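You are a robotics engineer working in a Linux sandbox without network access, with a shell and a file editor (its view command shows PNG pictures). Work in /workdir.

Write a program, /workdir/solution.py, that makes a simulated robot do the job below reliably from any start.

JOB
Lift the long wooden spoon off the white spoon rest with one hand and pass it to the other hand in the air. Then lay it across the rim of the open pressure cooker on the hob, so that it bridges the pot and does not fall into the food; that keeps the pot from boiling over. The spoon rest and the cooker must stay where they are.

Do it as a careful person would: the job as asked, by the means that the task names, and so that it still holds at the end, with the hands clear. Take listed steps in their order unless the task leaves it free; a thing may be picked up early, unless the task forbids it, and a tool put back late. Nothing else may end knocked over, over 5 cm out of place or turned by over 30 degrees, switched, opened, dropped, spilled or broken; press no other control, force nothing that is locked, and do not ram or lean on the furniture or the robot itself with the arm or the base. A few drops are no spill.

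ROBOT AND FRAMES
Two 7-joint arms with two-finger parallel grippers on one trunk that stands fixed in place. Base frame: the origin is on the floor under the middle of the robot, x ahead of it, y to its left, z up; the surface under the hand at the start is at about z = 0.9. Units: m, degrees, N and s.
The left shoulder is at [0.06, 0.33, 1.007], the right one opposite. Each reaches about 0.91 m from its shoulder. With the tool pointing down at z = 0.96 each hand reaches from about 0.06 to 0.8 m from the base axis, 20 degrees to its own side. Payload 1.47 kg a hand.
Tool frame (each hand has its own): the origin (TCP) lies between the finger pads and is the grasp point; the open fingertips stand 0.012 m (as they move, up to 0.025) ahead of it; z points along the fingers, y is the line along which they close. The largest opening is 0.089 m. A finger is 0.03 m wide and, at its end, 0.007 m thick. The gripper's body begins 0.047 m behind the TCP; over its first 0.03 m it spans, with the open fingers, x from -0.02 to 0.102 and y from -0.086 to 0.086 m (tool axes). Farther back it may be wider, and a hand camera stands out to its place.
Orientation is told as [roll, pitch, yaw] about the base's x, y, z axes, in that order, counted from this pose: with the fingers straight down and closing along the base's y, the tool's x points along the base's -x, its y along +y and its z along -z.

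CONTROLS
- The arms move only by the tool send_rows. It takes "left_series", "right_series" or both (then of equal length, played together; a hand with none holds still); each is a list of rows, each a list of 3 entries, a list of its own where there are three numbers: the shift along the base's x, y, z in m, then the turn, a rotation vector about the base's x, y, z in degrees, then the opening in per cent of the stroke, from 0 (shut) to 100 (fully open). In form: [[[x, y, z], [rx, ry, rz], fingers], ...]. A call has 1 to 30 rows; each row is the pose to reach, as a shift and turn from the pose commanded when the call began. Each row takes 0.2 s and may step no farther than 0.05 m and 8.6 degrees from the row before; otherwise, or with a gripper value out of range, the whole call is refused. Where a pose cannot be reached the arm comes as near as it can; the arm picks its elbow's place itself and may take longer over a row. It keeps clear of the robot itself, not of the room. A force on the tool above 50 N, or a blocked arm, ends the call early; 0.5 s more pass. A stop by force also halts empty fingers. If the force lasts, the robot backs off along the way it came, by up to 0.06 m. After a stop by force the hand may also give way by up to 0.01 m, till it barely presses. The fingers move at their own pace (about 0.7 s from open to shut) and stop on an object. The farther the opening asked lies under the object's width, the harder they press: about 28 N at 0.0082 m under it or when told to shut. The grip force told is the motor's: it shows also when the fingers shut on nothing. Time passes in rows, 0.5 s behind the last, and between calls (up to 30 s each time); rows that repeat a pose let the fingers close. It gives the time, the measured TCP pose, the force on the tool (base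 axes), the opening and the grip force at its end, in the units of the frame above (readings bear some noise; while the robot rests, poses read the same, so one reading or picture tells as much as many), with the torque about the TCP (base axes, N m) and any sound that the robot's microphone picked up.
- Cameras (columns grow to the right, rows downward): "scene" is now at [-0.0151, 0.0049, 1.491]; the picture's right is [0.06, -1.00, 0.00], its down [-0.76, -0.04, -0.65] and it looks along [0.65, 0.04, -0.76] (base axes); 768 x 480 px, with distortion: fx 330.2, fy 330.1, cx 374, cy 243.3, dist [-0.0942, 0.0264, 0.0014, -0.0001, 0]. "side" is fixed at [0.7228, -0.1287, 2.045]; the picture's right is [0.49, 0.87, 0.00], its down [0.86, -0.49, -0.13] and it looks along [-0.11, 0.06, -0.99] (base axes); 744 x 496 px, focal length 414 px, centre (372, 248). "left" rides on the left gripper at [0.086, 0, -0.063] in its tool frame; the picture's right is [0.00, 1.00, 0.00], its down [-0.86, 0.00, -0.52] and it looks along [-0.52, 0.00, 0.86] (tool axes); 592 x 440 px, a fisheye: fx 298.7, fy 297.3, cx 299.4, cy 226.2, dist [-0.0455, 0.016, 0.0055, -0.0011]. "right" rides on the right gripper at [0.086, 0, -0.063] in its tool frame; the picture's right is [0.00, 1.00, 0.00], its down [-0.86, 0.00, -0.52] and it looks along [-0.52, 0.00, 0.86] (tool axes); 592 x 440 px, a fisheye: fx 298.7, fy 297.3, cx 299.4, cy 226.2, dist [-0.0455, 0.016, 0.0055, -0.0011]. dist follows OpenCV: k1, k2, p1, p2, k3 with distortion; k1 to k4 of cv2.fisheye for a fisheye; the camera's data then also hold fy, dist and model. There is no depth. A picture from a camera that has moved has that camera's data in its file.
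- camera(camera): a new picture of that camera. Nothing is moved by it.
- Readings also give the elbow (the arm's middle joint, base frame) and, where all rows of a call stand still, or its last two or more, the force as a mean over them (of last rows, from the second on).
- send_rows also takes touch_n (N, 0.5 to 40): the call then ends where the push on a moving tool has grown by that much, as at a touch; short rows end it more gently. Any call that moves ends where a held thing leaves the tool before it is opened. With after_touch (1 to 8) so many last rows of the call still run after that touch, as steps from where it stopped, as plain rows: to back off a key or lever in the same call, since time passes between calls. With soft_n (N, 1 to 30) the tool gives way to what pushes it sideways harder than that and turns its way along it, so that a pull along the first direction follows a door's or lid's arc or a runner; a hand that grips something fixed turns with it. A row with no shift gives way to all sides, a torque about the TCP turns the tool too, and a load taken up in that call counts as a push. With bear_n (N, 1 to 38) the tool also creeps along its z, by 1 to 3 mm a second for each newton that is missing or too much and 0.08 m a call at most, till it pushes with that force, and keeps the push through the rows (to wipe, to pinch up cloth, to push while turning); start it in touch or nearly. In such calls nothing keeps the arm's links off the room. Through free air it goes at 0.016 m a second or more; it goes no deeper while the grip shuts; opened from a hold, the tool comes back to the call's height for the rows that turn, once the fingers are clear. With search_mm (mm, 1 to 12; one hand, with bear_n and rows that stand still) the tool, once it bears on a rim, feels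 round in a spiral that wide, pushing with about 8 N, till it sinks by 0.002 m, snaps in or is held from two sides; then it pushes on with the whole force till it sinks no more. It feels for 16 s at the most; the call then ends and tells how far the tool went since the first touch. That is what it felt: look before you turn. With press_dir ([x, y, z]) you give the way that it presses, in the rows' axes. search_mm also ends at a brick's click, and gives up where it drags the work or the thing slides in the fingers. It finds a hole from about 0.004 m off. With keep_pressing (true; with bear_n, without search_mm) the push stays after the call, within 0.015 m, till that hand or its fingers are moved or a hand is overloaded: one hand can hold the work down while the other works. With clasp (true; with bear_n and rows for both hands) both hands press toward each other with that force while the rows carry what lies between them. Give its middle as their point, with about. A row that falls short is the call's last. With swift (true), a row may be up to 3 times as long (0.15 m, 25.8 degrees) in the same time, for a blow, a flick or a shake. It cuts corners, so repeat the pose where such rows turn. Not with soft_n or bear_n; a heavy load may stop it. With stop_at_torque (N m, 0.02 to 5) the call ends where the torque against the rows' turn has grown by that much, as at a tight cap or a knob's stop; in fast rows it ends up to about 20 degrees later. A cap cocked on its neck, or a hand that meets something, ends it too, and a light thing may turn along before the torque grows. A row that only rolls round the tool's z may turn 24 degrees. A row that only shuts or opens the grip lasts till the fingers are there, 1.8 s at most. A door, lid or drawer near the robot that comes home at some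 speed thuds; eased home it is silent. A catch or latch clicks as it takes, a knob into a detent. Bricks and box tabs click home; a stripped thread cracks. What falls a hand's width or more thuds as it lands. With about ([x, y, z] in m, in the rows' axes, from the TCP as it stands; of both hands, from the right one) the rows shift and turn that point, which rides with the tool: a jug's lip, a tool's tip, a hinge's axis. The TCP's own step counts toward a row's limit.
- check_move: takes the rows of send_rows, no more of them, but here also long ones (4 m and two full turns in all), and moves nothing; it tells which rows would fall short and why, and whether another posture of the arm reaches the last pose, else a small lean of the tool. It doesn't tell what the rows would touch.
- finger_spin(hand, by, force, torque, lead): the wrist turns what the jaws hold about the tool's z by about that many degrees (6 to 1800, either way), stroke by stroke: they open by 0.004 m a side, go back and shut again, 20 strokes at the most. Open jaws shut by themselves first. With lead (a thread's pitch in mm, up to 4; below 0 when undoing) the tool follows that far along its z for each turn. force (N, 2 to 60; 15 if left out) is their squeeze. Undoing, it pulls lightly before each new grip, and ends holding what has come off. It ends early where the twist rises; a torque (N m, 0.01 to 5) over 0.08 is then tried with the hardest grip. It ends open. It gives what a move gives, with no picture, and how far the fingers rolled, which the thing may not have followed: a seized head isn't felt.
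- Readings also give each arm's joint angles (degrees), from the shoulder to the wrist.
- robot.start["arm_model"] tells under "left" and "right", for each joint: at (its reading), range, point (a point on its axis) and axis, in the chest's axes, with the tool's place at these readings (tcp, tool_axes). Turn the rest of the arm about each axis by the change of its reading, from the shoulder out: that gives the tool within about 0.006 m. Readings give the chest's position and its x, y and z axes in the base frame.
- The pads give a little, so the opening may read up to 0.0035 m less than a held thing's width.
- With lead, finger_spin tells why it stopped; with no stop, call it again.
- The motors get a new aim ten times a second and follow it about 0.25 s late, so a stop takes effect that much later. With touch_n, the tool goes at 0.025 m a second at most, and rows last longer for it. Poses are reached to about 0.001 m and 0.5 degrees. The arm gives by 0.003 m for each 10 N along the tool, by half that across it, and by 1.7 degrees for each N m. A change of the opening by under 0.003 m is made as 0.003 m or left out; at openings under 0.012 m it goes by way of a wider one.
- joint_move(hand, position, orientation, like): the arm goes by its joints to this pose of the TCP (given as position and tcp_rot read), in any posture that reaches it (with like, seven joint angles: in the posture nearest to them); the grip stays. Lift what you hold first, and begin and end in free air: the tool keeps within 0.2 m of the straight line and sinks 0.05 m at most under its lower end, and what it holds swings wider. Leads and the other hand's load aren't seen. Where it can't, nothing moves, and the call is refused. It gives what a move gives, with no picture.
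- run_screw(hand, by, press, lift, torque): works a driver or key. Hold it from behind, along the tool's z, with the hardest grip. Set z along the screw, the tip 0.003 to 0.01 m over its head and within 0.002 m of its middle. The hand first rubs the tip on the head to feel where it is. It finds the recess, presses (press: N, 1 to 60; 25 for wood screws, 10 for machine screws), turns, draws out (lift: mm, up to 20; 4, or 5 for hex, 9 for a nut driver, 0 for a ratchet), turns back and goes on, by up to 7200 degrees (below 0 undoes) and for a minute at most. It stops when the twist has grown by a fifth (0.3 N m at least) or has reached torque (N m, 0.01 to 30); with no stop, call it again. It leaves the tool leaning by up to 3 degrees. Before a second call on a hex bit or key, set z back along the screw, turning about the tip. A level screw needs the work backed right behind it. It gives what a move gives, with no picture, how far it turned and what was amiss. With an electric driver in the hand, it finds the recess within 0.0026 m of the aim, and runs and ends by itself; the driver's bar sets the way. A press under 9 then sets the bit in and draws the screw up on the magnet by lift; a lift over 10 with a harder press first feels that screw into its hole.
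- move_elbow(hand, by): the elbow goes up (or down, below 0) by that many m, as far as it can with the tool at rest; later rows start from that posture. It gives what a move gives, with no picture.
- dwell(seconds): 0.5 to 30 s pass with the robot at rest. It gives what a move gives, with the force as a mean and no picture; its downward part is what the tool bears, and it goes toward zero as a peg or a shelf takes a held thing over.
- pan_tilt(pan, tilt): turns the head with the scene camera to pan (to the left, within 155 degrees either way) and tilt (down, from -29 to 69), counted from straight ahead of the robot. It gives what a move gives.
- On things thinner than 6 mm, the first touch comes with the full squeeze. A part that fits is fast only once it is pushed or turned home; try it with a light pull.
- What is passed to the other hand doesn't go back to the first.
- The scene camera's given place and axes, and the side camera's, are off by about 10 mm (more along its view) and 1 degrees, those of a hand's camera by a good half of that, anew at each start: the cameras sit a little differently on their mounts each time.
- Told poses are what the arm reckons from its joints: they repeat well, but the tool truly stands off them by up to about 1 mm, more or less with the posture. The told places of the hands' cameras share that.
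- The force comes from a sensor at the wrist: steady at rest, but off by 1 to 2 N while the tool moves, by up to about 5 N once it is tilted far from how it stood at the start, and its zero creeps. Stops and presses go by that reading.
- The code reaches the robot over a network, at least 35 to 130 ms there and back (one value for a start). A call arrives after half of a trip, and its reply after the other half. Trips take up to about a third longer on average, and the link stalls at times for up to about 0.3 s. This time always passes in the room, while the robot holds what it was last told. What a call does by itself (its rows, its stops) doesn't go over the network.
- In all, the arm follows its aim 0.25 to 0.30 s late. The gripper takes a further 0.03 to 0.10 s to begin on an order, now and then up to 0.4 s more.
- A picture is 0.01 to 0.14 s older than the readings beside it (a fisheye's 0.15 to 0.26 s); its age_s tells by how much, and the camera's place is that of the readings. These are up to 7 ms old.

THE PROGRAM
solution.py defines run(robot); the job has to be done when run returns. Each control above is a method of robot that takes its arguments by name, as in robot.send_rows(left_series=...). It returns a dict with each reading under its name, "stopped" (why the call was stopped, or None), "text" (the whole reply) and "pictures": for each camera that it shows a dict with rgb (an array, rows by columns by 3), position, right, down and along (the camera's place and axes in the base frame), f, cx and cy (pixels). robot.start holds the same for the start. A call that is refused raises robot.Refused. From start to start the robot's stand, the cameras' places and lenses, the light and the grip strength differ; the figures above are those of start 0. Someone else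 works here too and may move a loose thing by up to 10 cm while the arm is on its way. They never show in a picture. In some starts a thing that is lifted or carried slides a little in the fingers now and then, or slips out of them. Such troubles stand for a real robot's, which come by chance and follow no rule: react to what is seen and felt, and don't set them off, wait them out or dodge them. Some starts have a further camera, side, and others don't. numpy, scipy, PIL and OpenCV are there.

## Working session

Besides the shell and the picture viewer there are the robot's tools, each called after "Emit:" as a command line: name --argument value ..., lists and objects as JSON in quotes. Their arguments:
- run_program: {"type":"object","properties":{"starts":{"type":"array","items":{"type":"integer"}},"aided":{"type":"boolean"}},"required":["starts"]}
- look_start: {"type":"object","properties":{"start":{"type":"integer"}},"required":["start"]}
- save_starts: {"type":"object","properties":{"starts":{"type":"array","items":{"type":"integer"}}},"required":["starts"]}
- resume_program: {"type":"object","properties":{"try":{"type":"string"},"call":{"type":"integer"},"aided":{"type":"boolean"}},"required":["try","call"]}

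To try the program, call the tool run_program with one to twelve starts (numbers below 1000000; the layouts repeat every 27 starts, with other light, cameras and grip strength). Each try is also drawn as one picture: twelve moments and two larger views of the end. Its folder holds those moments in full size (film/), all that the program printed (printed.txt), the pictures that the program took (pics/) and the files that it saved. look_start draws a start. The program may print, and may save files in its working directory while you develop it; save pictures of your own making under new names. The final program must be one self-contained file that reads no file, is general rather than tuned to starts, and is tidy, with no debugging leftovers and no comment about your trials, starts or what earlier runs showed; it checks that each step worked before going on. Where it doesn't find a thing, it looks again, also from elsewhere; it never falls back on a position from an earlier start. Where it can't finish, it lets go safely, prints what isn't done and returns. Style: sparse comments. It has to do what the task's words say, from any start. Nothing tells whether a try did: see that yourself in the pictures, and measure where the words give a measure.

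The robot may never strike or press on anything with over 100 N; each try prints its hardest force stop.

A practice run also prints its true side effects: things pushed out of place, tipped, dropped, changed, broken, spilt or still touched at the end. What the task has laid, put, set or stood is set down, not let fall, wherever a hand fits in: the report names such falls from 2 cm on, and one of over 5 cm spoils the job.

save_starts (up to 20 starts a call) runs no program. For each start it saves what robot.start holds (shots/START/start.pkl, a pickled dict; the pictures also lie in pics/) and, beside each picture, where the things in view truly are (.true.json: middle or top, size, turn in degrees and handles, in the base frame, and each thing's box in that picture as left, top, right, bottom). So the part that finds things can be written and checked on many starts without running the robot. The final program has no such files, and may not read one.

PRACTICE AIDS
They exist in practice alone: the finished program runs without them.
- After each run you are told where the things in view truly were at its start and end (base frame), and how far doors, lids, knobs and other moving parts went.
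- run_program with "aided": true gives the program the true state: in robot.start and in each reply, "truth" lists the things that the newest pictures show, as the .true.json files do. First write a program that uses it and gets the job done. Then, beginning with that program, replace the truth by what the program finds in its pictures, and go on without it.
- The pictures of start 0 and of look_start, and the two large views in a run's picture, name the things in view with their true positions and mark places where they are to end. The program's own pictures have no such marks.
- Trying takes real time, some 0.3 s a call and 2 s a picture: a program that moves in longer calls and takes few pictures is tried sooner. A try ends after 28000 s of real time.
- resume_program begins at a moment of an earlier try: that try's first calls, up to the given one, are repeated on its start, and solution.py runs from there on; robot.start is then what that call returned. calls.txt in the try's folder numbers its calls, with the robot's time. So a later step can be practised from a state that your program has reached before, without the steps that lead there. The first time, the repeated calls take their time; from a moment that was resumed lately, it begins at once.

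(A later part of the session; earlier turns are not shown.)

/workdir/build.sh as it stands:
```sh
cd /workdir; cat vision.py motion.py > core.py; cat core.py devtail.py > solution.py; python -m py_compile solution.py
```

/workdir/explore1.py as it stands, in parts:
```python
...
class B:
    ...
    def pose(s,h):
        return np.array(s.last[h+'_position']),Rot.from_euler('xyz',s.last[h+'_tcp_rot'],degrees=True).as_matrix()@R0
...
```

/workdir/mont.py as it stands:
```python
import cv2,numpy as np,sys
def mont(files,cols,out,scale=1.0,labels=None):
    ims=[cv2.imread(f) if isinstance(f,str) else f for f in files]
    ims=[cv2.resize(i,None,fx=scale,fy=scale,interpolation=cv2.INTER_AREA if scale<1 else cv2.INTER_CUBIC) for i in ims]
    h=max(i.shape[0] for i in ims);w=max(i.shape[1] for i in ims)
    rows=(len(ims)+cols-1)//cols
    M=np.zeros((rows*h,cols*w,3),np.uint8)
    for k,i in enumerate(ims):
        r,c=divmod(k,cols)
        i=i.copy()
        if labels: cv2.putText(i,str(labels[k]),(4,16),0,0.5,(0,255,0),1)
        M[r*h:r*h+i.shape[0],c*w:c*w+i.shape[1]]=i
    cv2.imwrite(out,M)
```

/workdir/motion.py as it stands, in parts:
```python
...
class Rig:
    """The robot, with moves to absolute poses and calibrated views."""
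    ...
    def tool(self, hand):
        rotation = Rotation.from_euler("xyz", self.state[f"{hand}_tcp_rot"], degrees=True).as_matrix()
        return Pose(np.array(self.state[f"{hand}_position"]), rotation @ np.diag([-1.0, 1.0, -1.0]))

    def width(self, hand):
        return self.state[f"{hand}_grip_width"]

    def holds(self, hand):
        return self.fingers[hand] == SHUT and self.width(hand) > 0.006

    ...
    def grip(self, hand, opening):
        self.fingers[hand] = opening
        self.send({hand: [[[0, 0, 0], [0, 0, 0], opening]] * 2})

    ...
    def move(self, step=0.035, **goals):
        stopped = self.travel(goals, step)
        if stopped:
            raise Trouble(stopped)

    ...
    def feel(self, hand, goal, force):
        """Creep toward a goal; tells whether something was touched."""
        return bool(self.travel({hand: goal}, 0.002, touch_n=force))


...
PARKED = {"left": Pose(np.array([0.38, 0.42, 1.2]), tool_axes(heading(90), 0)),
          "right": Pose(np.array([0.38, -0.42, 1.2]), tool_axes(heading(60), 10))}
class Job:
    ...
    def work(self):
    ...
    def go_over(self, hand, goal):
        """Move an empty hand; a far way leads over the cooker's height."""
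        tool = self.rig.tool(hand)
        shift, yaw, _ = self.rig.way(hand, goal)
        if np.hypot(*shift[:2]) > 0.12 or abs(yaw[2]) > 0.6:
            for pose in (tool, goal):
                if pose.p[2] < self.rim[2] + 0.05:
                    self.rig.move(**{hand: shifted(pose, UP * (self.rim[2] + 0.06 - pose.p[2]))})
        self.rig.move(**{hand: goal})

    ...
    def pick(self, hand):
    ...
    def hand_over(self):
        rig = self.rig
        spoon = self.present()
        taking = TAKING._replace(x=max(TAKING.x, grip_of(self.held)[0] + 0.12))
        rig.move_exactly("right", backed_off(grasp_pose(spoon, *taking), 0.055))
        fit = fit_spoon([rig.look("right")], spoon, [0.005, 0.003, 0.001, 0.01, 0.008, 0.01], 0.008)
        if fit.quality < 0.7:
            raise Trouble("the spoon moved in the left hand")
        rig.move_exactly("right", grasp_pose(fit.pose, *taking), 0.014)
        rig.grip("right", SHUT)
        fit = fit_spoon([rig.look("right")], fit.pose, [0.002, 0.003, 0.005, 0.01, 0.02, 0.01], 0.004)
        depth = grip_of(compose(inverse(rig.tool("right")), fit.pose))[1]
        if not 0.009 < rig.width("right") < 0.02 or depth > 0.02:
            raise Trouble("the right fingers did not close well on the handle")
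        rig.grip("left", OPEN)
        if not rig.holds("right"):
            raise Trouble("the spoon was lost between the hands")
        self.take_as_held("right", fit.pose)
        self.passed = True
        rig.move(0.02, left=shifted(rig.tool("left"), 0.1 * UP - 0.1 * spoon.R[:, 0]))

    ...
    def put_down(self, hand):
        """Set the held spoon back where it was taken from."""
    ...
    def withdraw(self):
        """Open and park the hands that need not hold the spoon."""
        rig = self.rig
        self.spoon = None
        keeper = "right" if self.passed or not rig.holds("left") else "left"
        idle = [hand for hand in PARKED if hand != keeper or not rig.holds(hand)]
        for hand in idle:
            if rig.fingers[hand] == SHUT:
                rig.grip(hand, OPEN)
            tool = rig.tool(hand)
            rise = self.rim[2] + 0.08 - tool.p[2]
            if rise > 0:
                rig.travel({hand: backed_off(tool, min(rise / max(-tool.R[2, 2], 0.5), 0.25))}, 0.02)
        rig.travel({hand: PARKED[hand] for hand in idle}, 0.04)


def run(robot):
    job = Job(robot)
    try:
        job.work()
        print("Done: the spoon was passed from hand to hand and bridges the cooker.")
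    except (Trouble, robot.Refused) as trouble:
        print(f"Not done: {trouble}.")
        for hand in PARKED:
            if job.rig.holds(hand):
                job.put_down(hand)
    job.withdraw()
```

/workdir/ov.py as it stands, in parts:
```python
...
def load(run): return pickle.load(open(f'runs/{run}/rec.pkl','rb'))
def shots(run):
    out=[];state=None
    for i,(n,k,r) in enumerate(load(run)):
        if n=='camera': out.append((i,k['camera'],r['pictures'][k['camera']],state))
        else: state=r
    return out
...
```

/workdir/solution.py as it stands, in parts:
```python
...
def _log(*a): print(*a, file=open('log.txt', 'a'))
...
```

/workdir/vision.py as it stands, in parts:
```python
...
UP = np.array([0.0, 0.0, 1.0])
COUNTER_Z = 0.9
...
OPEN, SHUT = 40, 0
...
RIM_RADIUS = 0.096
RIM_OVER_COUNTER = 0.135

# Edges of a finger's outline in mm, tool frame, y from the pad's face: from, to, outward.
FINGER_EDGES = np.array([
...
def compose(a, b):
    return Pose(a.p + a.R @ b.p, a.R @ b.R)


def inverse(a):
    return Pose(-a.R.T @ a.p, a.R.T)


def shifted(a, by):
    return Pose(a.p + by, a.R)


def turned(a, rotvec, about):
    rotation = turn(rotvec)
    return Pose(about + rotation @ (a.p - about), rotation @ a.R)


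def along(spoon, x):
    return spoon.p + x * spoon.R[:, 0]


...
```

Emit:
run_program --starts '[11,29,30,31]' --aided true

```text
start 11: the program ran to its end; ended at 57 s after 44 calls; force stops 0; side effects: none; picture: runs/009_start11/film.png
truly, at the start (base frame, m): wooden spoon middle [0.429, 0.139, 0.917], turned -90.0 degrees; pressure cooker middle [0.727, -0.236, 0.989], turned -105.0 degrees; spoon rest middle [0.43, 0.1, 0.914], turned -90.0 degrees; front right burner knob middle [0.631, -0.199, 0.921], turned to 0.0 degrees (shut 0.0, open 165.0); back right burner knob middle [0.631, -0.111, 0.921], turned to 0.0 degrees (shut 0.0, open 165.0); front left burner knob middle [0.631, 0.065, 0.921], turned to 0.0 degrees (shut 0.0, open 165.0); back left burner knob middle [0.631, -0.023, 0.921], turned to 0.0 degrees (shut 0.0, open 165.0)
truly, at the end (base frame, m): wooden spoon middle [0.751, -0.15, 1.042], turned -145.0 degrees; pressure cooker middle [0.727, -0.236, 0.989], turned -105.0 degrees; whistle weight middle [0.45, -0.57, 0.973], turned -90.0 degrees; kitchen scale tare button middle [0.354, 0.595, 0.919], slid to -0.0 (shut 0.0, open 0.002); pressure cooker lid middle [0.45, -0.656, 0.938], turned -90.0 degrees; kitchen scale middle [0.44, 0.65, 0.909], turned -90.0 degrees; milk pan middle [0.675, 0.41, 0.949], turned 82.0 degrees; front right burner knob middle [0.631, -0.199, 0.921], turned to 0.0 degrees (shut 0.0, open 165.0); spoon rest middle [0.43, 0.1, 0.914], turned -90.0 degrees
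truly, parts that move: front right burner knob turns from 0 (shut) to 165 (open) degrees: 0 at the start, 0 to 0 on the way, 0 at the end; back right burner knob turns from 0 (shut) to 165 (open) degrees: 0 at the start, 0 to 0 on the way, 0 at the end; front left burner knob turns from 0 (shut) to 165 (open) degrees: 0 at the start, 0 to 0 on the way, 0 at the end; back left burner knob turns from 0 (shut) to 165 (open) degrees: 0 at the start, 0 to 0 on the way, 0 at the end; kitchen scale tare button slides from 0 (shut) to 2 (open) mm: -0 at the start, -0 to -0 on the way, -0 at the end; top pan unit pan drawer slides from 0 (shut) to 475 (open) mm: 0 at the start, 0 to 0 on the way, 0 at the end; top drawer unit drawer slides from 0 (shut) to 475 (open) mm: 0 at the start, 0 to 0 on the way, 0 at the end; store unit drawer slides from 0 (shut) to 475 (open) mm: 0 at the start, 0 to 0 on the way, 0 at the end
Done: the spoon was passed from hand to hand and bridges the cooker.

start 29: the program ran to its end; ended at 63 s after 44 calls; force stops 0; side effects: none; picture: runs/009_start29/film.png
truly, at the start (base frame, m): wooden spoon middle [0.429, 0.139, 0.917], turned -90.0 degrees; pressure cooker middle [0.727, -0.236, 0.989], turned -105.0 degrees; spoon rest middle [0.43, 0.1, 0.914], turned -90.0 degrees; front left burner knob middle [0.631, 0.065, 0.921], turned to 0.0 degrees (shut 0.0, open 165.0); back left burner knob middle [0.631, -0.023, 0.921], turned to 0.0 degrees (shut 0.0, open 165.0); top pan unit pan drawer middle [0.538, 0.15, 0.78], slid to 0.0 (shut 0.0, open 0.475)
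truly, at the end (base frame, m): wooden spoon middle [0.749, -0.149, 1.042], turned -145.0 degrees; pressure cooker middle [0.727, -0.236, 0.989], turned -105.0 degrees; whistle weight middle [0.45, -0.57, 0.973], turned -90.0 degrees; kitchen scale tare button middle [0.354, 0.595, 0.919], slid to -0.0 (shut 0.0, open 0.002); pressure cooker lid middle [0.45, -0.656, 0.938], turned -90.0 degrees; kitchen scale middle [0.44, 0.65, 0.909], turned -90.0 degrees; milk pan middle [0.675, 0.41, 0.949], turned 82.0 degrees; front right burner knob middle [0.631, -0.199, 0.921], turned to 0.0 degrees (shut 0.0, open 165.0); spoon rest middle [0.43, 0.1, 0.914], turned -90.0 degrees
truly, parts that move: front left burner knob turns from 0 (shut) to 165 (open) degrees: 0 at the start, 0 to 0 on the way, 0 at the end; back left burner knob turns from 0 (shut) to 165 (open) degrees: 0 at the start, 0 to 0 on the way, 0 at the end; top pan unit pan drawer slides from 0 (shut) to 475 (open) mm: 0 at the start, 0 to 0 on the way, 0 at the end; kitchen scale tare button slides from 0 (shut) to 2 (open) mm: -0 at the start, -0 to -0 on the way, -0 at the end; front right burner knob turns from 0 (shut) to 165 (open) degrees: 0 at the start, 0 to 0 on the way, 0 at the end; back right burner knob turns from 0 (shut) to 165 (open) degrees: 0 at the start, 0 to 0 on the way, 0 at the end; top drawer unit drawer slides from 0 (shut) to 475 (open) mm: 0 at the start, 0 to 0 on the way, 0 at the end; store unit drawer slides from 0 (shut) to 475 (open) mm: 0 at the start, 0 to 0 on the way, 0 at the end
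Done: the spoon was passed from hand to hand and bridges the cooker.

start 30: the program ran to its end; ended at 60 s after 44 calls; force stops 0; side effects: none; picture: runs/009_start30/film.png
truly, at the start (base frame, m): wooden spoon middle [0.479, 0.139, 0.917], turned -90.0 degrees; pressure cooker middle [0.777, -0.236, 0.989], turned -105.0 degrees; spoon rest middle [0.48, 0.1, 0.914], turned -90.0 degrees; back right burner knob middle [0.681, -0.111, 0.921], turned to 0.0 degrees (shut 0.0, open 165.0); front right burner knob middle [0.681, -0.199, 0.921], turned to 0.0 degrees (shut 0.0, open 165.0); back left burner knob middle [0.681, -0.023, 0.921], turned to 0.0 degrees (shut 0.0, open 165.0)
truly, at the end (base frame, m): wooden spoon middle [0.801, -0.149, 1.042], turned -146.0 degrees; pressure cooker middle [0.777, -0.236, 0.989], turned -105.0 degrees; whistle weight middle [0.5, -0.57, 0.973], turned -90.0 degrees; kitchen scale tare button middle [0.404, 0.595, 0.919], slid to -0.0 (shut 0.0, open 0.002); pressure cooker lid middle [0.5, -0.656, 0.938], turned -90.0 degrees; kitchen scale middle [0.49, 0.65, 0.909], turned -90.0 degrees; milk pan middle [0.725, 0.41, 0.949], turned 82.0 degrees
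truly, parts that move: back right burner knob turns from 0 (shut) to 165 (open) degrees: 0 at the start, 0 to 0 on the way, 0 at the end; front right burner knob turns from 0 (shut) to 165 (open) degrees: 0 at the start, 0 to 0 on the way, 0 at the end; back left burner knob turns from 0 (shut) to 165 (open) degrees: 0 at the start, 0 to 0 on the way, 0 at the end; kitchen scale tare button slides from 0 (shut) to 2 (open) mm: -0 at the start, -0 to -0 on the way, -0 at the end; front left burner knob turns from 0 (shut) to 165 (open) degrees: 0 at the start, 0 to 0 on the way, 0 at the end; top pan unit pan drawer slides from 0 (shut) to 475 (open) mm: 0 at the start, 0 to 0 on the way, 0 at the end; top drawer unit drawer slides from 0 (shut) to 475 (open) mm: 0 at the start, 0 to 0 on the way, 0 at the end; store unit drawer slides from 0 (shut) to 475 (open) mm: 0 at the start, 0 to 0 on the way, 0 at the end
Done: the spoon was passed from hand to hand and bridges the cooker.

start 31: the program ran to its end; ended at 58 s after 44 calls; force stops 0; side effects: none; picture: runs/009_start31/film.png
truly, at the start (base frame, m): wooden spoon middle [0.379, 0.139, 0.917], turned -90.0 degrees; pressure cooker middle [0.677, -0.236, 0.989], turned -105.0 degrees; spoon rest middle [0.38, 0.1, 0.914], turned -90.0 degrees; front left burner knob middle [0.581, 0.065, 0.921], turned to 0.0 degrees (shut 0.0, open 165.0); back left burner knob middle [0.581, -0.023, 0.921], turned to 0.0 degrees (shut 0.0, open 165.0); front right burner knob middle [0.581, -0.199, 0.921], turned to 0.0 degrees (shut 0.0, open 165.0); back right burner knob middle [0.581, -0.111, 0.921], turned to 0.0 degrees (shut 0.0, open 165.0); milk pan middle [0.625, 0.41, 0.949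], turned 82.0 degrees; top pan unit pan drawer middle [0.488, 0.15, 0.78], slid to 0.0 (shut 0.0, open 0.475)
truly, at the end (base frame, m): wooden spoon middle [0.703, -0.147, 1.042], turned -144.0 degrees; pressure cooker middle [0.677, -0.236, 0.989], turned -105.0 degrees; whistle weight middle [0.4, -0.57, 0.973], turned -90.0 degrees; pressure cooker lid middle [0.4, -0.656, 0.938], turned -90.0 degrees; kitchen scale tare button middle [0.304, 0.595, 0.919], slid to -0.0 (shut 0.0, open 0.002); milk pan middle [0.625, 0.41, 0.949], turned 82.0 degrees; kitchen scale middle [0.39, 0.65, 0.909], turned -90.0 degrees; front right burner knob middle [0.581, -0.199, 0.921], turned to 0.0 degrees (shut 0.0, open 165.0); top drawer unit drawer middle [0.487, -0.35, 0.78], slid to 0.0 (shut 0.0, open 0.475); spoon rest middle [0.38, 0.1, 0.914], turned -90.0 degrees
truly, parts that move: front left burner knob turns from 0 (shut) to 165 (open) degrees: 0 at the start, 0 to 0 on the way, 0 at the end; back left burner knob turns from 0 (shut) to 165 (open) degrees: 0 at the start, 0 to 0 on the way, 0 at the end; front right burner knob turns from 0 (shut) to 165 (open) degrees: 0 at the start, 0 to 0 on the way, 0 at the end; back right burner knob turns from 0 (shut) to 165 (open) degrees: 0 at the start, 0 to 0 on the way, 0 at the end; top pan unit pan drawer slides from 0 (shut) to 475 (open) mm: 0 at the start, 0 to 0 on the way, 0 at the end; kitchen scale tare button slides from 0 (shut) to 2 (open) mm: -0 at the start, -0 to -0 on the way, -0 at the end; top drawer unit drawer slides from 0 (shut) to 475 (open) mm: 0 at the start, 0 to 0 on the way, 0 at the end; store unit drawer slides from 0 (shut) to 475 (open) mm: 0 at the start, 0 to 0 on the way, 0 at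 the end
Done: the spoon was passed from hand to hand and bridges the cooker.
```

```bash
cd /workdir && for k in 11 29 30 31; do echo "== $k" $(grep -h "^20 " runs/009_start$k/log.txt | sed 's/.* T //'); grep -h "present fit_spoon\|hand_over<work fit_spoon" runs/009_start$k/log.txt | sed 's/.*mid//' | head -4 | tr '\n' '|'; echo; done; echo; for d in runs/00[789]_*; do echo -n "$(basename $d) rim:"; grep -h "watch_cooker<lay fit_rim" $d/log.txt | awk '{printf " %s", $NF}'; echo -n " held:"; grep -h "measure_held<lay" $d/log.txt | awk '{printf " %s", $NF}' | cut -c1-30 | tr -d '\n'; echo -n " gaps:"; grep -h rim_gaps $d/log.txt | sed 's/.*gaps//' | tr -d '\n'; grep -h "lay<work fit_spoon" $d/log.txt | awk '{printf " final %s", $NF}'; echo; done
```

```text
== 11 [0.431, 0.139, 1.006] -90.0 3 [0.43, 0.22, 1.006]
 [0.4309 0.1394 1.0047] rpy [  1.   -0.2 -89.7] [0.32 0.92] [0.44 0.92] q 0.91| [0.4298 0.1384 1.0046] rpy [  1.   -0.3 -89.9] [0.71] [0.75] q 0.95| [0.4294 0.1386 1.004 ] rpy [  1.   -0.5 -90. ] [0.48] [0.55] q 0.86|
== 29 [0.431, 0.139, 1.008] -90.0 3 [0.431, 0.22, 1.007]
 [0.4316 0.1391 1.0064] rpy [  1.4  -0.1 -90.1] [0.54 0.88] [0.58 0.88] q 0.97| [0.4311 0.1389 1.0064] rpy [  1.4  -0.1 -90.2] [0.73] [0.77] q 0.95| [0.4308 0.1388 1.0083] rpy [  1.4  -0.2 -90.1] [0.55] [0.56] q 0.97|
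== 30 [0.479, 0.138, 1.007] -90.0 5 [0.479, 0.219, 1.006]
 [0.479  0.1382 1.0053] rpy [  1.8  -0.5 -90.1] [0.43 0.88] [0.48 0.88] q 0.96| [0.4792 0.1382 1.0053] rpy [  1.8  -0.6 -90. ] [0.81] [0.82] q 0.99| [0.4789 0.1383 1.0056] rpy [  1.8  -0.8 -90.1] [0.53] [0.56] q 0.95|
== 31 [0.378, 0.139, 1.007] -90.0 4 [0.378, 0.22, 1.006]
 [0.3779 0.1396 1.0053] rpy [  0.9  -1.  -90.1] [0.44 0.88] [0.47 0.88] q 0.98| [0.3772 0.1388 1.0053] rpy [  0.9  -1.  -89.9] [0.73] [0.76] q 0.96| [0.3765 0.1388 1.0058] rpy [  0.9  -1.  -90.1] [0.5] [0.56] q 0.89|

007_start10 rim: 0.85 0.78 0.81 held: 0.82 0.83 0.82 0.72 0.72 0.72 gaps: [0.0026 0.0032] [-0.0006  0.0027] final 0.97
007_start11 rim: held: gaps:
007_start12 rim: 0.49 0.49 0.50 0.64 0.51 held: 0.72 0.74 0.72 0.73 0.74 0.73 gaps: [-0.0002 -0.0001] [-0.0064 -0.0025] final 0.98
007_start13 rim: 0.86 0.78 0.81 held: 0.73 0.74 0.74 0.73 0.74 0.74 gaps: [0.0041 0.0044] [-0.0014  0.0006] final 0.96
007_start14 rim: 0.85 0.75 0.78 held: 0.84 0.84 0.83 0.73 0.73 0.70 gaps: [0.0033 0.004 ] [-0.0001  0.0026] final 0.96
007_start15 rim: 0.83 0.75 0.82 held: 0.85 0.77 0.76 0.78 0.77 0.76 gaps: [0.002  0.0021] [-0.0014  0.0011] final 0.96
007_start16 rim: 0.57 0.63 0.65 held: 0.82 0.81 0.81 0.76 0.76 0.76 gaps: [-0.0015 -0.0007] [-0.0047 -0.0023] final 0.98
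007_start17 rim: 0.89 0.78 0.80 held: 0.83 0.84 0.83 0.76 0.76 0.75 gaps: [0.0017 0.0013] [-0.001   0.0002] final 0.98
007_start18 rim: 0.78 0.72 0.74 held: 0.87 0.76 0.77 0.77 0.77 0.76 gaps: [0.0007 0.001 ] [-0.0029 -0.001 ] final 0.96
007_start19 rim: 0.91 0.84 0.83 held: 0.76 0.78 0.75 0.75 0.77 0.76 gaps: [0.0043 0.0038] [-0.      0.0027] final 0.98
007_start8 rim: 0.77 0.73 0.75 held: 0.86 0.85 gaps: [0.0001 0.0006] [-0.0027 -0.0008] final 0.99
007_start9 rim: 0.74 0.74 0.81 held: 0.75 0.74 0.71 0.74 0.74 0.67 gaps: [0.0005 0.0017] [-0.0011  0.0014] final 0.96
008_start11 rim: 0.98 0.89 0.85 held: 0.93 0.89 gaps: [-0.0004  0.0034] [-0.001   0.0016] final 1.00
008_start20 rim: 0.96 0.85 0.86 held: 0.93 0.87 gaps: [0.0022 0.0032] [-0.0018  0.0012] final 0.98
008_start21 rim: 0.90 0.85 0.85 held: 0.80 0.81 0.81 0.88 gaps: [0.0026 0.0023] [-0.0007  0.0013] final 0.99
008_start22 rim: 0.95 0.82 0.81 held: 0.84 0.83 0.85 0.98 gaps: [0.0018 0.0005] [-0.0034 -0.0012] final 0.99
008_start23 rim: 0.98 0.86 0.85 held: 0.97 0.90 gaps: [0.0032 0.0037] [-0.0004  0.002 ] final 0.97
008_start24 rim: 0.97 0.84 0.84 held: 0.94 0.89 gaps: [0.0032 0.0044] [0.0004 0.0018] final 1.00
008_start25 rim: 0.96 0.85 0.81 held: 0.87 0.92 gaps: [0.0039 0.0034] [-0.0003  0.0015] final 0.98
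008_start26 rim: 0.93 0.81 0.79 held: 0.84 0.84 0.85 0.92 gaps: [0.002  0.0016] [-0.0023  0.0002] final 0.98
008_start27 rim: 0.93 0.84 0.71 held: 0.93 0.87 gaps: [0.0019 0.0015] [-0.0032 -0.0005] final 0.98
008_start28 rim: 0.67 0.69 0.68 held: 0.91 0.84 0.84 0.85 gaps: [-0.0023 -0.0015] [-0.0044 -0.0016] final 0.99
009_start11 rim: 0.98 0.87 0.85 held: 0.92 0.86 gaps: [0.0013 0.0023] [-0.0019  0.0004] final 0.98
009_start29 rim: 0.86 0.79 0.87 held: 0.80 0.80 0.79 0.79 0.80 0.79 gaps: [-0.0004  0.0007] [-0.0028  0.0001] final 0.97
009_start30 rim: 0.84 0.80 0.84 held: 0.92 0.83 0.82 0.83 gaps: [0.0011 0.0003] [-0.0029 -0.0004] final 0.98
009_start31 rim: 0.88 0.79 0.84 held: 0.90 0.80 0.81 0.81 gaps: [0.0016 0.0017] [-0.0021  0.0003] final 0.97
```

```bash
cd /workdir && python - <<'E'
s=open('motion.py').read()
s=s.replace('''        if not 0.009 < rig.width("right") < 0.02 or depth > 0.02:''','''        if rig.holds("left") and not (0.009 < rig.width("right") < 0.02 and depth < 0.02):''')
s=s.replace('''keeper = "right" if self.passed or not rig.holds("left") else "left"''','''keeper = "right" if self.passed else "left"''')
s=s.replace("rise = self.rim[2] + 0.08 - tool.p[2]","rise = CLEAR_Z - tool.p[2]")
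s=s.replace('''                if pose.p[2] < self.rim[2] + 0.05:
                    self.rig.move(**{hand: shifted(pose, UP * (self.rim[2] + 0.06 - pose.p[2]))})''','''                if pose.p[2] < CLEAR_Z - 0.01:
                    self.rig.move(**{hand: shifted(pose, UP * (CLEAR_Z - pose.p[2]))})''')
a=s.index("def run(robot):")
s=s[:a].rstrip('\n')+'''

    def clear_hands(self):
        self.withdraw()
        for hand in PARKED:
            if self.rig.holds(hand):
                self.put_down(hand)
                self.withdraw()


def run(robot):
    job = Job(robot)
    try:
        job.work()
        print("Done: the spoon was passed from hand to hand and bridges the cooker.")
    except (Trouble, robot.Refused) as trouble:
        steps = "laying the spoon" if job.passed else "passing the spoon on and laying it"
        print(f"Not done: {steps} across the cooker ({trouble}).")
    try:
        job.clear_hands()
    except (Trouble, robot.Refused) as trouble:
        print(f"Not done: taking the hands clear ({trouble}).")
'''
open('motion.py','w').write(s)
s=open('vision.py').read()
s=s.replace("RIM_OVER_COUNTER = 0.135\n","RIM_OVER_COUNTER = 0.135\nCLEAR_Z = COUNTER_Z + RIM_OVER_COUNTER + 0.065\n")
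open('vision.py','w').write(s)
E
cat > faults.py <<'E'

# ======== fault harness ========
_F={}
def _fault(s): return _CASES.get(tuple(s.start['left_position']),{})
def _inject(s,name,k,who):
    f=_fault(s)
    if 'drop' in f and name=='send_rows':
        hand,where,nth,share=f['drop'];key=hand+'_series'
        if who.startswith(where) and key in k and k[key][0][2]==0 and 0.006<s.last[hand+'_grip_width']<0.02:
            _F['n']=_F.get('n',0)+1
            if _F['n']==nth:
                n=min(20,max(1,int(share*len(k[key]))))
                k={a:(r[:n]+[[r[n-1][0],r[n-1][1],(g if a==key else r[n-1][2])] for g in (25,25,25,0,0,0,0,0)]) for a,r in k.items() if a.endswith('series')}
                _log('FAULT drop')
    return k
_survey=Job.survey
def _sv(self):
    _survey(self);f=_fault(self.robot);rig=self.rig
    if 'move' in f:
        stale=self.spoon;dx,dy,a=f['move']
        self.pick('left')
        T=rig.tool('left');mid=along(compose(T,self.held),.153)
        rig.move(0.02,left=shifted(turned(T,UP*np.radians(a),mid),[dx,dy,0]))
        rig.feel('left',shifted(rig.tool('left'),-0.075*UP),2.5)
        rig.grip('left',OPEN);rig.move(left=shifted(rig.tool('left'),0.13*UP))
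        self.spoon=stale;_log('FAULT moved')
    if 'rim' in f: self.rim=self.rim+f['rim']
Job.survey=_sv
_grip=Rig.grip
def _gr(self,hand,opening):
    f=_fault(self.robot).get('slide',{})
    if hand in f and opening==SHUT and hand not in _F:
        d,a=f[hand];T=self.tool(hand);c=T.p+0.008*T.R[:,2]
        self.move(0.005,**{hand:shifted(turned(T,np.radians(a)*T.R[:,1],c),[0,-d,0.002 if hand=='left' else 0])})
        _F[hand]=compose(inverse(T),self.tool(hand))
    _grip(self,hand,opening)
Rig.grip=_gr
_take=Job.take_as_held
def _tk(self,hand,spoon):
    _take(self,hand,spoon)
    if _F.get(hand) is not None:
        self.held=compose(_F[hand],self.held);_F[hand]=None;_log('FAULT slide',hand)
Job.take_as_held=_tk
_run2=run
def run(robot):
    _F.clear();_run2(robot)
E
cat > mkfault.py <<'E'
import sys,pickle,os
os.system('sh build.sh')
c=eval(sys.argv[1])
d={tuple(pickle.load(open(f'shots/{k}/start.pkl','rb'))['left_position']):v for k,v in c.items()}
open('solution.py','a').write(f"\n_CASES={d!r}\n"+open('faults.py').read())
E
python mkfault.py "{0:{'drop':('left','pick',1,0.6)},1:{'drop':('left','present',1,0.8)},2:{'drop':('right','lay',1,0.3)},3:{'drop':('right','lay',2,0.3)},4:{'slide':{'left':(0.012,12),'right':(0.015,12)}},5:{'move':(0.07,0.06,20),'rim':[-0.07,0.07,0]}}"; tail -c 300 solution.py | head -3
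```

```text
elf,hand,opening)
Rig.grip=_gr
_take=Job.take_as_held
```

Emit:
run_program --starts '[0,1,2,3,4,5]' --aided true

```text
start 0: the program ran to its end; ended at 82 s after 58 calls; force stops 0; side effects: none; picture: runs/010_start0/film.png
truly, at the start (base frame, m): wooden spoon middle [0.479, 0.139, 0.917], turned -90.0 degrees; pressure cooker middle [0.777, -0.236, 0.989], turned -105.0 degrees; spoon rest middle [0.48, 0.1, 0.914], turned -90.0 degrees; front left burner knob middle [0.681, 0.065, 0.921], turned to 0.0 degrees (shut 0.0, open 165.0); back left burner knob middle [0.681, -0.023, 0.921], turned to 0.0 degrees (shut 0.0, open 165.0)
truly, at the end (base frame, m): wooden spoon middle [0.803, -0.147, 1.042], turned -146.0 degrees; pressure cooker middle [0.777, -0.236, 0.989], turned -105.0 degrees; whistle weight middle [0.5, -0.57, 0.973], turned -90.0 degrees; kitchen scale tare button middle [0.404, 0.595, 0.919], slid to -0.0 (shut 0.0, open 0.002); pressure cooker lid middle [0.5, -0.656, 0.938], turned -90.0 degrees; kitchen scale middle [0.49, 0.65, 0.909], turned -90.0 degrees; milk pan middle [0.725, 0.41, 0.949], turned 82.0 degrees
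truly, parts that move: front left burner knob turns from 0 (shut) to 165 (open) degrees: 0 at the start, 0 to 0 on the way, 0 at the end; back left burner knob turns from 0 (shut) to 165 (open) degrees: 0 at the start, 0 to 0 on the way, 0 at the end; kitchen scale tare button slides from 0 (shut) to 2 (open) mm: -0 at the start, -0 to -0 on the way, -0 at the end; front right burner knob turns from 0 (shut) to 165 (open) degrees: 0 at the start, 0 to 0 on the way, 0 at the end; back right burner knob turns from 0 (shut) to 165 (open) degrees: 0 at the start, 0 to 0 on the way, 0 at the end; top pan unit pan drawer slides from 0 (shut) to 475 (open) mm: 0 at the start, 0 to 0 on the way, 0 at the end; top drawer unit drawer slides from 0 (shut) to 475 (open) mm: 0 at the start, 0 to 0 on the way, 0 at the end; store unit drawer slides from 0 (shut) to 475 (open) mm: 0 at the start, 0 to 0 on the way, 0 at the end
Trying again: the spoon slipped out of the left hand.
Done: the spoon was passed from hand to hand and bridges the cooker.

start 1: the program ran to its end; ended at 84 s after 58 calls; force stops 0; side effects: none; picture: runs/010_start1/film.png
truly, at the start (base frame, m): wooden spoon middle [0.379, 0.139, 0.917], turned -90.0 degrees; pressure cooker middle [0.677, -0.236, 0.989], turned -105.0 degrees; spoon rest middle [0.38, 0.1, 0.914], turned -90.0 degrees; front left burner knob middle [0.581, 0.065, 0.921], turned to 0.0 degrees (shut 0.0, open 165.0); front right burner knob middle [0.581, -0.199, 0.921], turned to 0.0 degrees (shut 0.0, open 165.0); back left burner knob middle [0.581, -0.023, 0.921], turned to 0.0 degrees (shut 0.0, open 165.0); back right burner knob middle [0.581, -0.111, 0.921], turned to 0.0 degrees (shut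 0.0, open 165.0); milk pan middle [0.625, 0.41, 0.949], turned 82.0 degrees
truly, at the end (base frame, m): wooden spoon middle [0.7, -0.149, 1.042], turned -144.0 degrees; pressure cooker middle [0.677, -0.236, 0.989], turned -105.0 degrees; whistle weight middle [0.4, -0.57, 0.973], turned -90.0 degrees; pressure cooker lid middle [0.4, -0.656, 0.938], turned -90.0 degrees; milk pan middle [0.625, 0.41, 0.949], turned 82.0 degrees; kitchen scale middle [0.39, 0.65, 0.909], turned -90.0 degrees; front right burner knob middle [0.581, -0.199, 0.921], turned to 0.0 degrees (shut 0.0, open 165.0); top drawer unit drawer middle [0.487, -0.35, 0.78], slid to 0.0 (shut 0.0, open 0.475); spoon rest middle [0.38, 0.1, 0.914], turned -90.0 degrees
truly, parts that move: front left burner knob turns from 0 (shut) to 165 (open) degrees: 0 at the start, 0 to 0 on the way, 0 at the end; front right burner knob turns from 0 (shut) to 165 (open) degrees: 0 at the start, 0 to 0 on the way, 0 at the end; back left burner knob turns from 0 (shut) to 165 (open) degrees: 0 at the start, 0 to 0 on the way, 0 at the end; back right burner knob turns from 0 (shut) to 165 (open) degrees: 0 at the start, 0 to 0 on the way, 0 at the end; kitchen scale tare button slides from 0 (shut) to 2 (open) mm: -0 at the start, -0 to -0 on the way, -0 at the end; top drawer unit drawer slides from 0 (shut) to 475 (open) mm: 0 at the start, 0 to 0 on the way, 0 at the end; top pan unit pan drawer slides from 0 (shut) to 475 (open) mm: 0 at the start, 0 to 0 on the way, 0 at the end; store unit drawer slides from 0 (shut) to 475 (open) mm: 0 at the start, 0 to 0 on the way, 0 at the end
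Trying again: the spoon slipped out of the left hand.
Done: the spoon was passed from hand to hand and bridges the cooker.

start 2: the program ran to its end; ended at 203 s after 130 calls; force stops 0; side effects: none; picture: runs/010_start2/film.png
truly, at the start (base frame, m): wooden spoon middle [0.429, 0.139, 0.917], turned -90.0 degrees; pressure cooker middle [0.727, -0.236, 0.989], turned -105.0 degrees; spoon rest middle [0.43, 0.1, 0.914], turned -90.0 degrees; front left burner knob middle [0.631, 0.065, 0.921], turned to 0.0 degrees (shut 0.0, open 165.0); back left burner knob middle [0.631, -0.023, 0.921], turned to 0.0 degrees (shut 0.0, open 165.0); front right burner knob middle [0.631, -0.199, 0.921], turned to 0.0 degrees (shut 0.0, open 165.0); back right burner knob middle [0.631, -0.111, 0.921], turned to 0.0 degrees (shut 0.0, open 165.0); top pan unit pan drawer middle [0.538, 0.15, 0.78], slid to 0.0 (shut 0.0, open 0.475)
truly, at the end (base frame, m): wooden spoon middle [0.754, -0.15, 1.042], turned -144.0 degrees; pressure cooker middle [0.727, -0.236, 0.989], turned -105.0 degrees; whistle weight middle [0.45, -0.57, 0.973], turned -90.0 degrees; kitchen scale tare button middle [0.354, 0.595, 0.919], slid to -0.0 (shut 0.0, open 0.002); pressure cooker lid middle [0.45, -0.656, 0.938], turned -90.0 degrees; kitchen scale middle [0.44, 0.65, 0.909], turned -90.0 degrees; milk pan middle [0.675, 0.41, 0.949], turned 82.0 degrees; front right burner knob middle [0.631, -0.199, 0.921], turned to 0.0 degrees (shut 0.0, open 165.0); spoon rest middle [0.414, 0.098, 0.914], turned -85.0 degrees
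truly, parts that move: front left burner knob turns from 0 (shut) to 165 (open) degrees: 0 at the start, 0 to 0 on the way, 0 at the end; back left burner knob turns from 0 (shut) to 165 (open) degrees: 0 at the start, 0 to 0 on the way, 0 at the end; front right burner knob turns from 0 (shut) to 165 (open) degrees: 0 at the start, 0 to 0 on the way, 0 at the end; back right burner knob turns from 0 (shut) to 165 (open) degrees: 0 at the start, 0 to 0 on the way, 0 at the end; top pan unit pan drawer slides from 0 (shut) to 475 (open) mm: 0 at the start, 0 to 0 on the way, 0 at the end; kitchen scale tare button slides from 0 (shut) to 2 (open) mm: -0 at the start, -0 to -0 on the way, -0 at the end; top drawer unit drawer slides from 0 (shut) to 475 (open) mm: 0 at the start, 0 to 0 on the way, 0 at the end; store unit drawer slides from 0 (shut) to 475 (open) mm: 0 at the start, 0 to 0 on the way, 0 at the end
Trying again: the spoon slipped out of the right hand.
Trying again: the spoon is not where it was seen.
Trying again: the fingers met something above the handle.
Trying again: the fingers met something above the handle.
Trying again: the fingers met something above the handle.
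Trying again: the fingers met something above the handle.
Trying again: the fingers met something above the handle.
Done: the spoon was passed from hand to hand and bridges the cooker.

start 3: the program ran to its end; ended at 135 s after 90 calls; force stops 0; side effects: wooden spoon was dropped, not set down; picture: runs/010_start3/film.png
truly, at the start (base frame, m): wooden spoon middle [0.479, 0.139, 0.917], turned -90.0 degrees; pressure cooker middle [0.777, -0.236, 0.989], turned -105.0 degrees; spoon rest middle [0.48, 0.1, 0.914], turned -90.0 degrees; front left burner knob middle [0.681, 0.065, 0.921], turned to 0.0 degrees (shut 0.0, open 165.0)
truly, at the end (base frame, m): wooden spoon middle [0.615, 0.044, 0.915], turned -118.0 degrees; pressure cooker middle [0.777, -0.236, 0.989], turned -105.0 degrees; whistle weight middle [0.5, -0.57, 0.973], turned -90.0 degrees; kitchen scale tare button middle [0.404, 0.595, 0.919], slid to -0.0 (shut 0.0, open 0.002); pressure cooker lid middle [0.5, -0.656, 0.938], turned -90.0 degrees; kitchen scale middle [0.49, 0.65, 0.909], turned -90.0 degrees; milk pan middle [0.725, 0.41, 0.949], turned 82.0 degrees
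truly, parts that move: front left burner knob turns from 0 (shut) to 165 (open) degrees: 0 at the start, 0 to 0 on the way, 0 at the end; kitchen scale tare button slides from 0 (shut) to 2 (open) mm: -0 at the start, -0 to -0 on the way, -0 at the end; front right burner knob turns from 0 (shut) to 165 (open) degrees: 0 at the start, 0 to 0 on the way, 0 at the end; back right burner knob turns from 0 (shut) to 165 (open) degrees: 0 at the start, 0 to 0 on the way, 0 at the end; back left burner knob turns from 0 (shut) to 165 (open) degrees: 0 at the start, 0 to 0 on the way, 0 at the end; top pan unit pan drawer slides from 0 (shut) to 475 (open) mm: 0 at the start, 0 to 0 on the way, 0 at the end; top drawer unit drawer slides from 0 (shut) to 475 (open) mm: 0 at the start, 0 to 0 on the way, 0 at the end; store unit drawer slides from 0 (shut) to 475 (open) mm: 0 at the start, 0 to 0 on the way, 0 at the end
Trying again: the spoon slipped out of the right hand.
Trying again: the spoon is not where it was seen.
Trying again: the spoon is not where it was seen.
Trying again: the spoon is not where it was seen.
Trying again: the spoon is not where it was seen.
Trying again: the spoon is not where it was seen.
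Trying again: the spoon is not where it was seen.
Not done: laying the spoon across the cooker (the spoon is not where it was seen).

start 4: the program ran to its end; ended at 77 s after 60 calls; force stops 0; side effects: none; picture: runs/010_start4/film.png
truly, at the start (base frame, m): wooden spoon middle [0.379, 0.139, 0.917], turned -90.0 degrees; pressure cooker middle [0.677, -0.236, 0.989], turned -105.0 degrees; spoon rest middle [0.38, 0.1, 0.914], turned -90.0 degrees; back right burner knob middle [0.581, -0.111, 0.921], turned to 0.0 degrees (shut 0.0, open 165.0); front right burner knob middle [0.581, -0.199, 0.921], turned to 0.0 degrees (shut 0.0, open 165.0); back left burner knob middle [0.581, -0.023, 0.921], turned to 0.0 degrees (shut 0.0, open 165.0); front left burner knob middle [0.581, 0.065, 0.921], turned to 0.0 degrees (shut 0.0, open 165.0)
truly, at the end (base frame, m): wooden spoon middle [0.705, -0.161, 1.042], turned -143.0 degrees; pressure cooker middle [0.677, -0.236, 0.989], turned -105.0 degrees; whistle weight middle [0.4, -0.57, 0.973], turned -90.0 degrees; pressure cooker lid middle [0.4, -0.656, 0.938], turned -90.0 degrees; kitchen scale tare button middle [0.304, 0.595, 0.919], slid to -0.0 (shut 0.0, open 0.002); milk pan middle [0.625, 0.41, 0.949], turned 82.0 degrees; kitchen scale middle [0.39, 0.65, 0.909], turned -90.0 degrees; front right burner knob middle [0.581, -0.199, 0.921], turned to 0.0 degrees (shut 0.0, open 165.0); top drawer unit drawer middle [0.488, -0.35, 0.78], slid to 0.0 (shut 0.0, open 0.475); spoon rest middle [0.38, 0.1, 0.914], turned -90.0 degrees
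truly, parts that move: back right burner knob turns from 0 (shut) to 165 (open) degrees: 0 at the start, 0 to 0 on the way, 0 at the end; front right burner knob turns from 0 (shut) to 165 (open) degrees: 0 at the start, 0 to 0 on the way, 0 at the end; back left burner knob turns from 0 (shut) to 165 (open) degrees: 0 at the start, 0 to 0 on the way, 0 at the end; front left burner knob turns from 0 (shut) to 165 (open) degrees: 0 at the start, 0 to 0 on the way, 0 at the end; kitchen scale tare button slides from 0 (shut) to 2 (open) mm: -0 at the start, -0 to -0 on the way, -0 at the end; top drawer unit drawer slides from 0 (shut) to 475 (open) mm: 0 at the start, 0 to 0 on the way, 0 at the end; top pan unit pan drawer slides from 0 (shut) to 475 (open) mm: 0 at the start, 0 to 0 on the way, 0 at the end; middle pan unit pan drawer slides from 0 (shut) to 475 (open) mm: 0 at the start, 0 to 0 on the way, 0 at the end
Done: the spoon was passed from hand to hand and bridges the cooker.

start 5: the program ran to its end; ended at 91 s after 63 calls; force stops 0; side effects: none; picture: runs/010_start5/film.png
truly, at the start (base frame, m): wooden spoon middle [0.429, 0.139, 0.917], turned -90.0 degrees; pressure cooker middle [0.727, -0.236, 0.989], turned -105.0 degrees; spoon rest middle [0.43, 0.1, 0.914], turned -90.0 degrees; back right burner knob middle [0.631, -0.111, 0.921], turned to 0.0 degrees (shut 0.0, open 165.0); front right burner knob middle [0.631, -0.199, 0.921], turned to 0.0 degrees (shut 0.0, open 165.0); back left burner knob middle [0.631, -0.023, 0.921], turned to 0.0 degrees (shut 0.0, open 165.0); front left burner knob middle [0.631, 0.065, 0.921], turned to 0.0 degrees (shut 0.0, open 165.0)
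truly, at the end (base frame, m): wooden spoon middle [0.754, -0.149, 1.042], turned -145.0 degrees; pressure cooker middle [0.727, -0.236, 0.989], turned -105.0 degrees; whistle weight middle [0.45, -0.57, 0.973], turned -90.0 degrees; kitchen scale tare button middle [0.354, 0.595, 0.919], slid to -0.0 (shut 0.0, open 0.002); pressure cooker lid middle [0.45, -0.656, 0.938], turned -90.0 degrees; kitchen scale middle [0.44, 0.65, 0.909], turned -90.0 degrees; milk pan middle [0.675, 0.41, 0.949], turned 82.0 degrees; front right burner knob middle [0.631, -0.199, 0.921], turned to 0.0 degrees (shut 0.0, open 165.0); spoon rest middle [0.43, 0.1, 0.914], turned -90.0 degrees
truly, parts that move: back right burner knob turns from 0 (shut) to 165 (open) degrees: 0 at the start, 0 to 0 on the way, 0 at the end; front right burner knob turns from 0 (shut) to 165 (open) degrees: 0 at the start, 0 to 0 on the way, 0 at the end; back left burner knob turns from 0 (shut) to 165 (open) degrees: 0 at the start, 0 to 0 on the way, 0 at the end; front left burner knob turns from 0 (shut) to 165 (open) degrees: 0 at the start, 0 to 0 on the way, 0 at the end; kitchen scale tare button slides from 0 (shut) to 2 (open) mm: -0 at the start, -0 to -0 on the way, -0 at the end; top pan unit pan drawer slides from 0 (shut) to 475 (open) mm: 0 at the start, 0 to 0 on the way, 0 at the end; top drawer unit drawer slides from 0 (shut) to 475 (open) mm: 0 at the start, 0 to 0 on the way, 0 at the end; store unit drawer slides from 0 (shut) to 475 (open) mm: 0 at the start, 0 to 0 on the way, 0 at the end
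Done: the spoon was passed from hand to hand and bridges the cooker.
```

```bash
cd /workdir && cat > lg.sh <<'E'
# lg.sh run from count
sed -n "/FAULT/,\$p" runs/$1/log.txt | sed -n "$2,$3p" | sed -E 's/ h \[[^]]*\]//; s/ F\[[^]]*\] q7 [-0-9.]+ ez [0-9.]+//g; s/send_rows [0-9.]+//; s/\(.{4,5} hand\): the force.* T / T /; s/ +/ /g' | cut -c1-170
E
sh lg.sh 010_start2 4 26; echo; sh lg.sh 010_start3 4 12; python - <<'E'
from ov import *
from mont import mont
ims=[];lab=[]
for run,sel in (('010_start2',[0,1,3,4]),('010_start3',[0,1])):
    sh=[s for s in shots(run) if s[0]>31 and s[1]=='right']
    for j in sel: ims.append(np.asarray(sh[j][2]['rgb'],np.uint8)[:,:,::-1].copy());lab.append(f'{run} {sh[j][0]}')
mont(ims,3,'v/m1.png',0.7,lab)
E
```

```text
32 withdraw<work r [0.4286, 0.0772, 1.1] [0.2, 37.9, -90.0] w 0.0352 0.036 T [0.437, 0.14, 0.917] -87.0 10 [0.433, 0.221, 0.913]
33 withdraw<work l [0.3797, 0.421, 1.1995] [0.0, 0.0, -90.0] r [0.3804, -0.4206, 1.1997] [-0.2, 10.0, -120.0] w 0.0352 0.036 T [0.437, 0.14, 0.917] -87.0 10 [0.433, 0.221
 search<pick find_spoon end [0.4143 0.2987 0.9246] mid [0.4388 0.1482 0.912 ] rpy [ -4.9 4.7 -80.7] [1.] [1.] q 1.00
35 go_over<inspect r [0.396, 0.0959, 1.1197] [0.1, 35.0, -128.3] w 0.0352 0.036 T [0.437, 0.14, 0.917] -87.0 10 [0.433, 0.221, 0.913]
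 inspect<pick find_spoon end [0.4257 0.2924 0.9117] mid [0.4359 0.1397 0.9122] rpy [ -0.2 -0.2 -86.2] [0.83] [0.86] q 0.97
37 go_over<inspect r [0.3867, 0.078, 1.2077] [0.1, 35.1, -128.7] w 0.0352 0.036 T [0.437, 0.14, 0.917] -87.0 10 [0.433, 0.221, 0.913]
 inspect<pick find_spoon end [0.4254 0.2925 0.9126] mid [0.4357 0.1399 0.9105] rpy [ -0.5 0.8 -86.1] [0.89] [0.89] q 1.00
39 go_over<inspect r [0.3913, 0.0839, 1.1486] [0.1, 35.2, -128.7] w 0.0352 0.036 T [0.437, 0.14, 0.917] -87.0 10 [0.433, 0.221, 0.913]
 inspect<pick find_spoon end [0.4253 0.292 0.9122] mid [0.4356 0.1393 0.9133] rpy [ 0. -0.4 -86.2] [0.85] [0.89] q 0.96
41 withdraw<work l [0.3797, 0.4204, 1.1997] [0.0, 0.0, -90.1] r [0.3796, -0.4204, 1.1994] [-0.4, 9.8, -119.9] w 0.0352 0.036 T [0.437, 0.14, 0.917] -87.0 10 [0.433, 0.221
 search<pick find_spoon end [0.4145 0.2985 0.9244] mid [0.4391 0.1481 0.9118] rpy [ -4.8 4.7 -80.7] [1.] [1.] q 1.00
43 go_over<inspect r [0.3971, 0.0953, 1.119] [0.0, 34.9, -128.5] w 0.0352 0.036 T [0.437, 0.14, 0.917] -87.0 10 [0.433, 0.221, 0.913]
 inspect<pick find_spoon end [0.4257 0.2925 0.9124] mid [0.4361 0.1398 0.9124] rpy [ -0.2 0. -86.1] [0.83] [0.86] q 0.96
45 go_over<inspect r [0.3873, 0.0785, 1.2088] [0.0, 34.9, -128.5] w 0.0352 0.036 T [0.437, 0.14, 0.917] -87.0 10 [0.433, 0.221, 0.913]
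 inspect<pick find_spoon end [0.4257 0.2925 0.9133] mid [0.4361 0.1399 0.9106] rpy [ -0.4 1. -86.1] [0.89] [0.89] q 1.00
47 go_over<inspect r [0.3909, 0.0847, 1.1478] [0.1, 35.0, -128.9] w 0.0352 0.036 T [0.437, 0.14, 0.917] -87.0 10 [0.433, 0.221, 0.913]
 inspect<pick find_spoon end [0.4251 0.2917 0.9129] mid [0.4354 0.139 0.9137] rpy [ -0. -0.3 -86.1] [0.88] [0.9] q 0.97
49 go_over<pick r [0.4361, 0.1325, 1.1007] [0.2, 32.0, -85.9] w 0.0352 0.036 T [0.437, 0.14, 0.917] -87.0 10 [0.433, 0.221, 0.913]
50 go_over<pick r [0.4361, 0.1322, 0.975] [0.1, 31.5, -86.1] w 0.0352 0.036 T [0.437, 0.14, 0.917] -87.0 10 [0.433, 0.221, 0.913]
 pick<work fit_spoon end [0.4271 0.2913 0.9097] mid [0.437 0.1386 0.9128] rpy [ -0.3 -1.1 -86.3] [0.88 0.75] [0.91 0.77] q 0.97
52 pick<work r [0.4375, 0.1328, 0.9442] [-0.2, 30.9, -86.6] w 0.0352 0.036 T [0.436, 0.14, 0.917] -87.0 5 [0.432, 0.221, 0.913]
53 pick<work r [0.4373, 0.1325, 0.9435] [-0.4, 30.8, -86.7] w 0.0352 0.036 stopped in row 3 T [0.436, 0.141, 0.916] -84.0 7 [0.427, 0.222, 0.913]
54 pick<work r [0.4375, 0.1327, 0.9459] [-0.3, 30.8, -86.7] w 0.0352 0.036 T [0.436, 0.141, 0.916] -84.0 10 [0.427, 0.222, 0.913]

33 withdraw<work r [0.5615, 0.0474, 1.1005] [0.0, 36.7, -105.4] w 0.0353 0.036 T [0.615, 0.044, 0.915] -118.0 3 [0.653, 0.115, 0.918]
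34 withdraw<work l [0.3803, 0.4201, 1.2] [-0.2, -0.2, -90.0] r [0.3793, -0.4197, 1.1997] [-0.3, 10.0, -120.0] w 0.0353 0.036 T [0.615, 0.044, 0.915] -118.0 3 [0.653, 0.11
 search<pick find_spoon end [0.6979 0.1729 0.9033] mid [0.6229 0.0395 0.9029] rpy [ -3.9 0.1 -119.3] [1.] [1.] q 1.00
36 go_over<inspect r [0.5668, 0.0028, 1.1096] [0.3, 34.7, -146.8] w 0.0353 0.036 T [0.615, 0.044, 0.915] -118.0 3 [0.653, 0.115, 0.918]
 inspect<pick find_spoon end [0.6883 0.179 0.914 ] mid [0.6162 0.0441 0.9119] rpy [ -0.3 0.8 -118.1] [0.82] [0.82] q 1.00
38 go_over<inspect r [0.5503, -0.0003, 1.2086] [-0.2, 35.2, -145.9] w 0.0353 0.036 T [0.615, 0.044, 0.915] -118.0 3 [0.653, 0.115, 0.918]
 inspect<pick find_spoon end [0.6869 0.1794 0.9135] mid [0.6152 0.0443 0.9124] rpy [ -0. 0.4 -117.9] [0.86] [0.86] q 1.00
40 go_over<inspect r [0.556, 0.004, 1.1491] [-0.1, 35.2, -146.0] w 0.0353 0.036 T [0.615, 0.044, 0.915] -118.0 3 [0.653, 0.115, 0.918]
 inspect<pick find_spoon end [0.6867 0.1794 0.9149] mid [0.6149 0.0443 0.9143] rpy [ -0.1 0.3 -118. ] [0.83] [0.86] q 0.96
```

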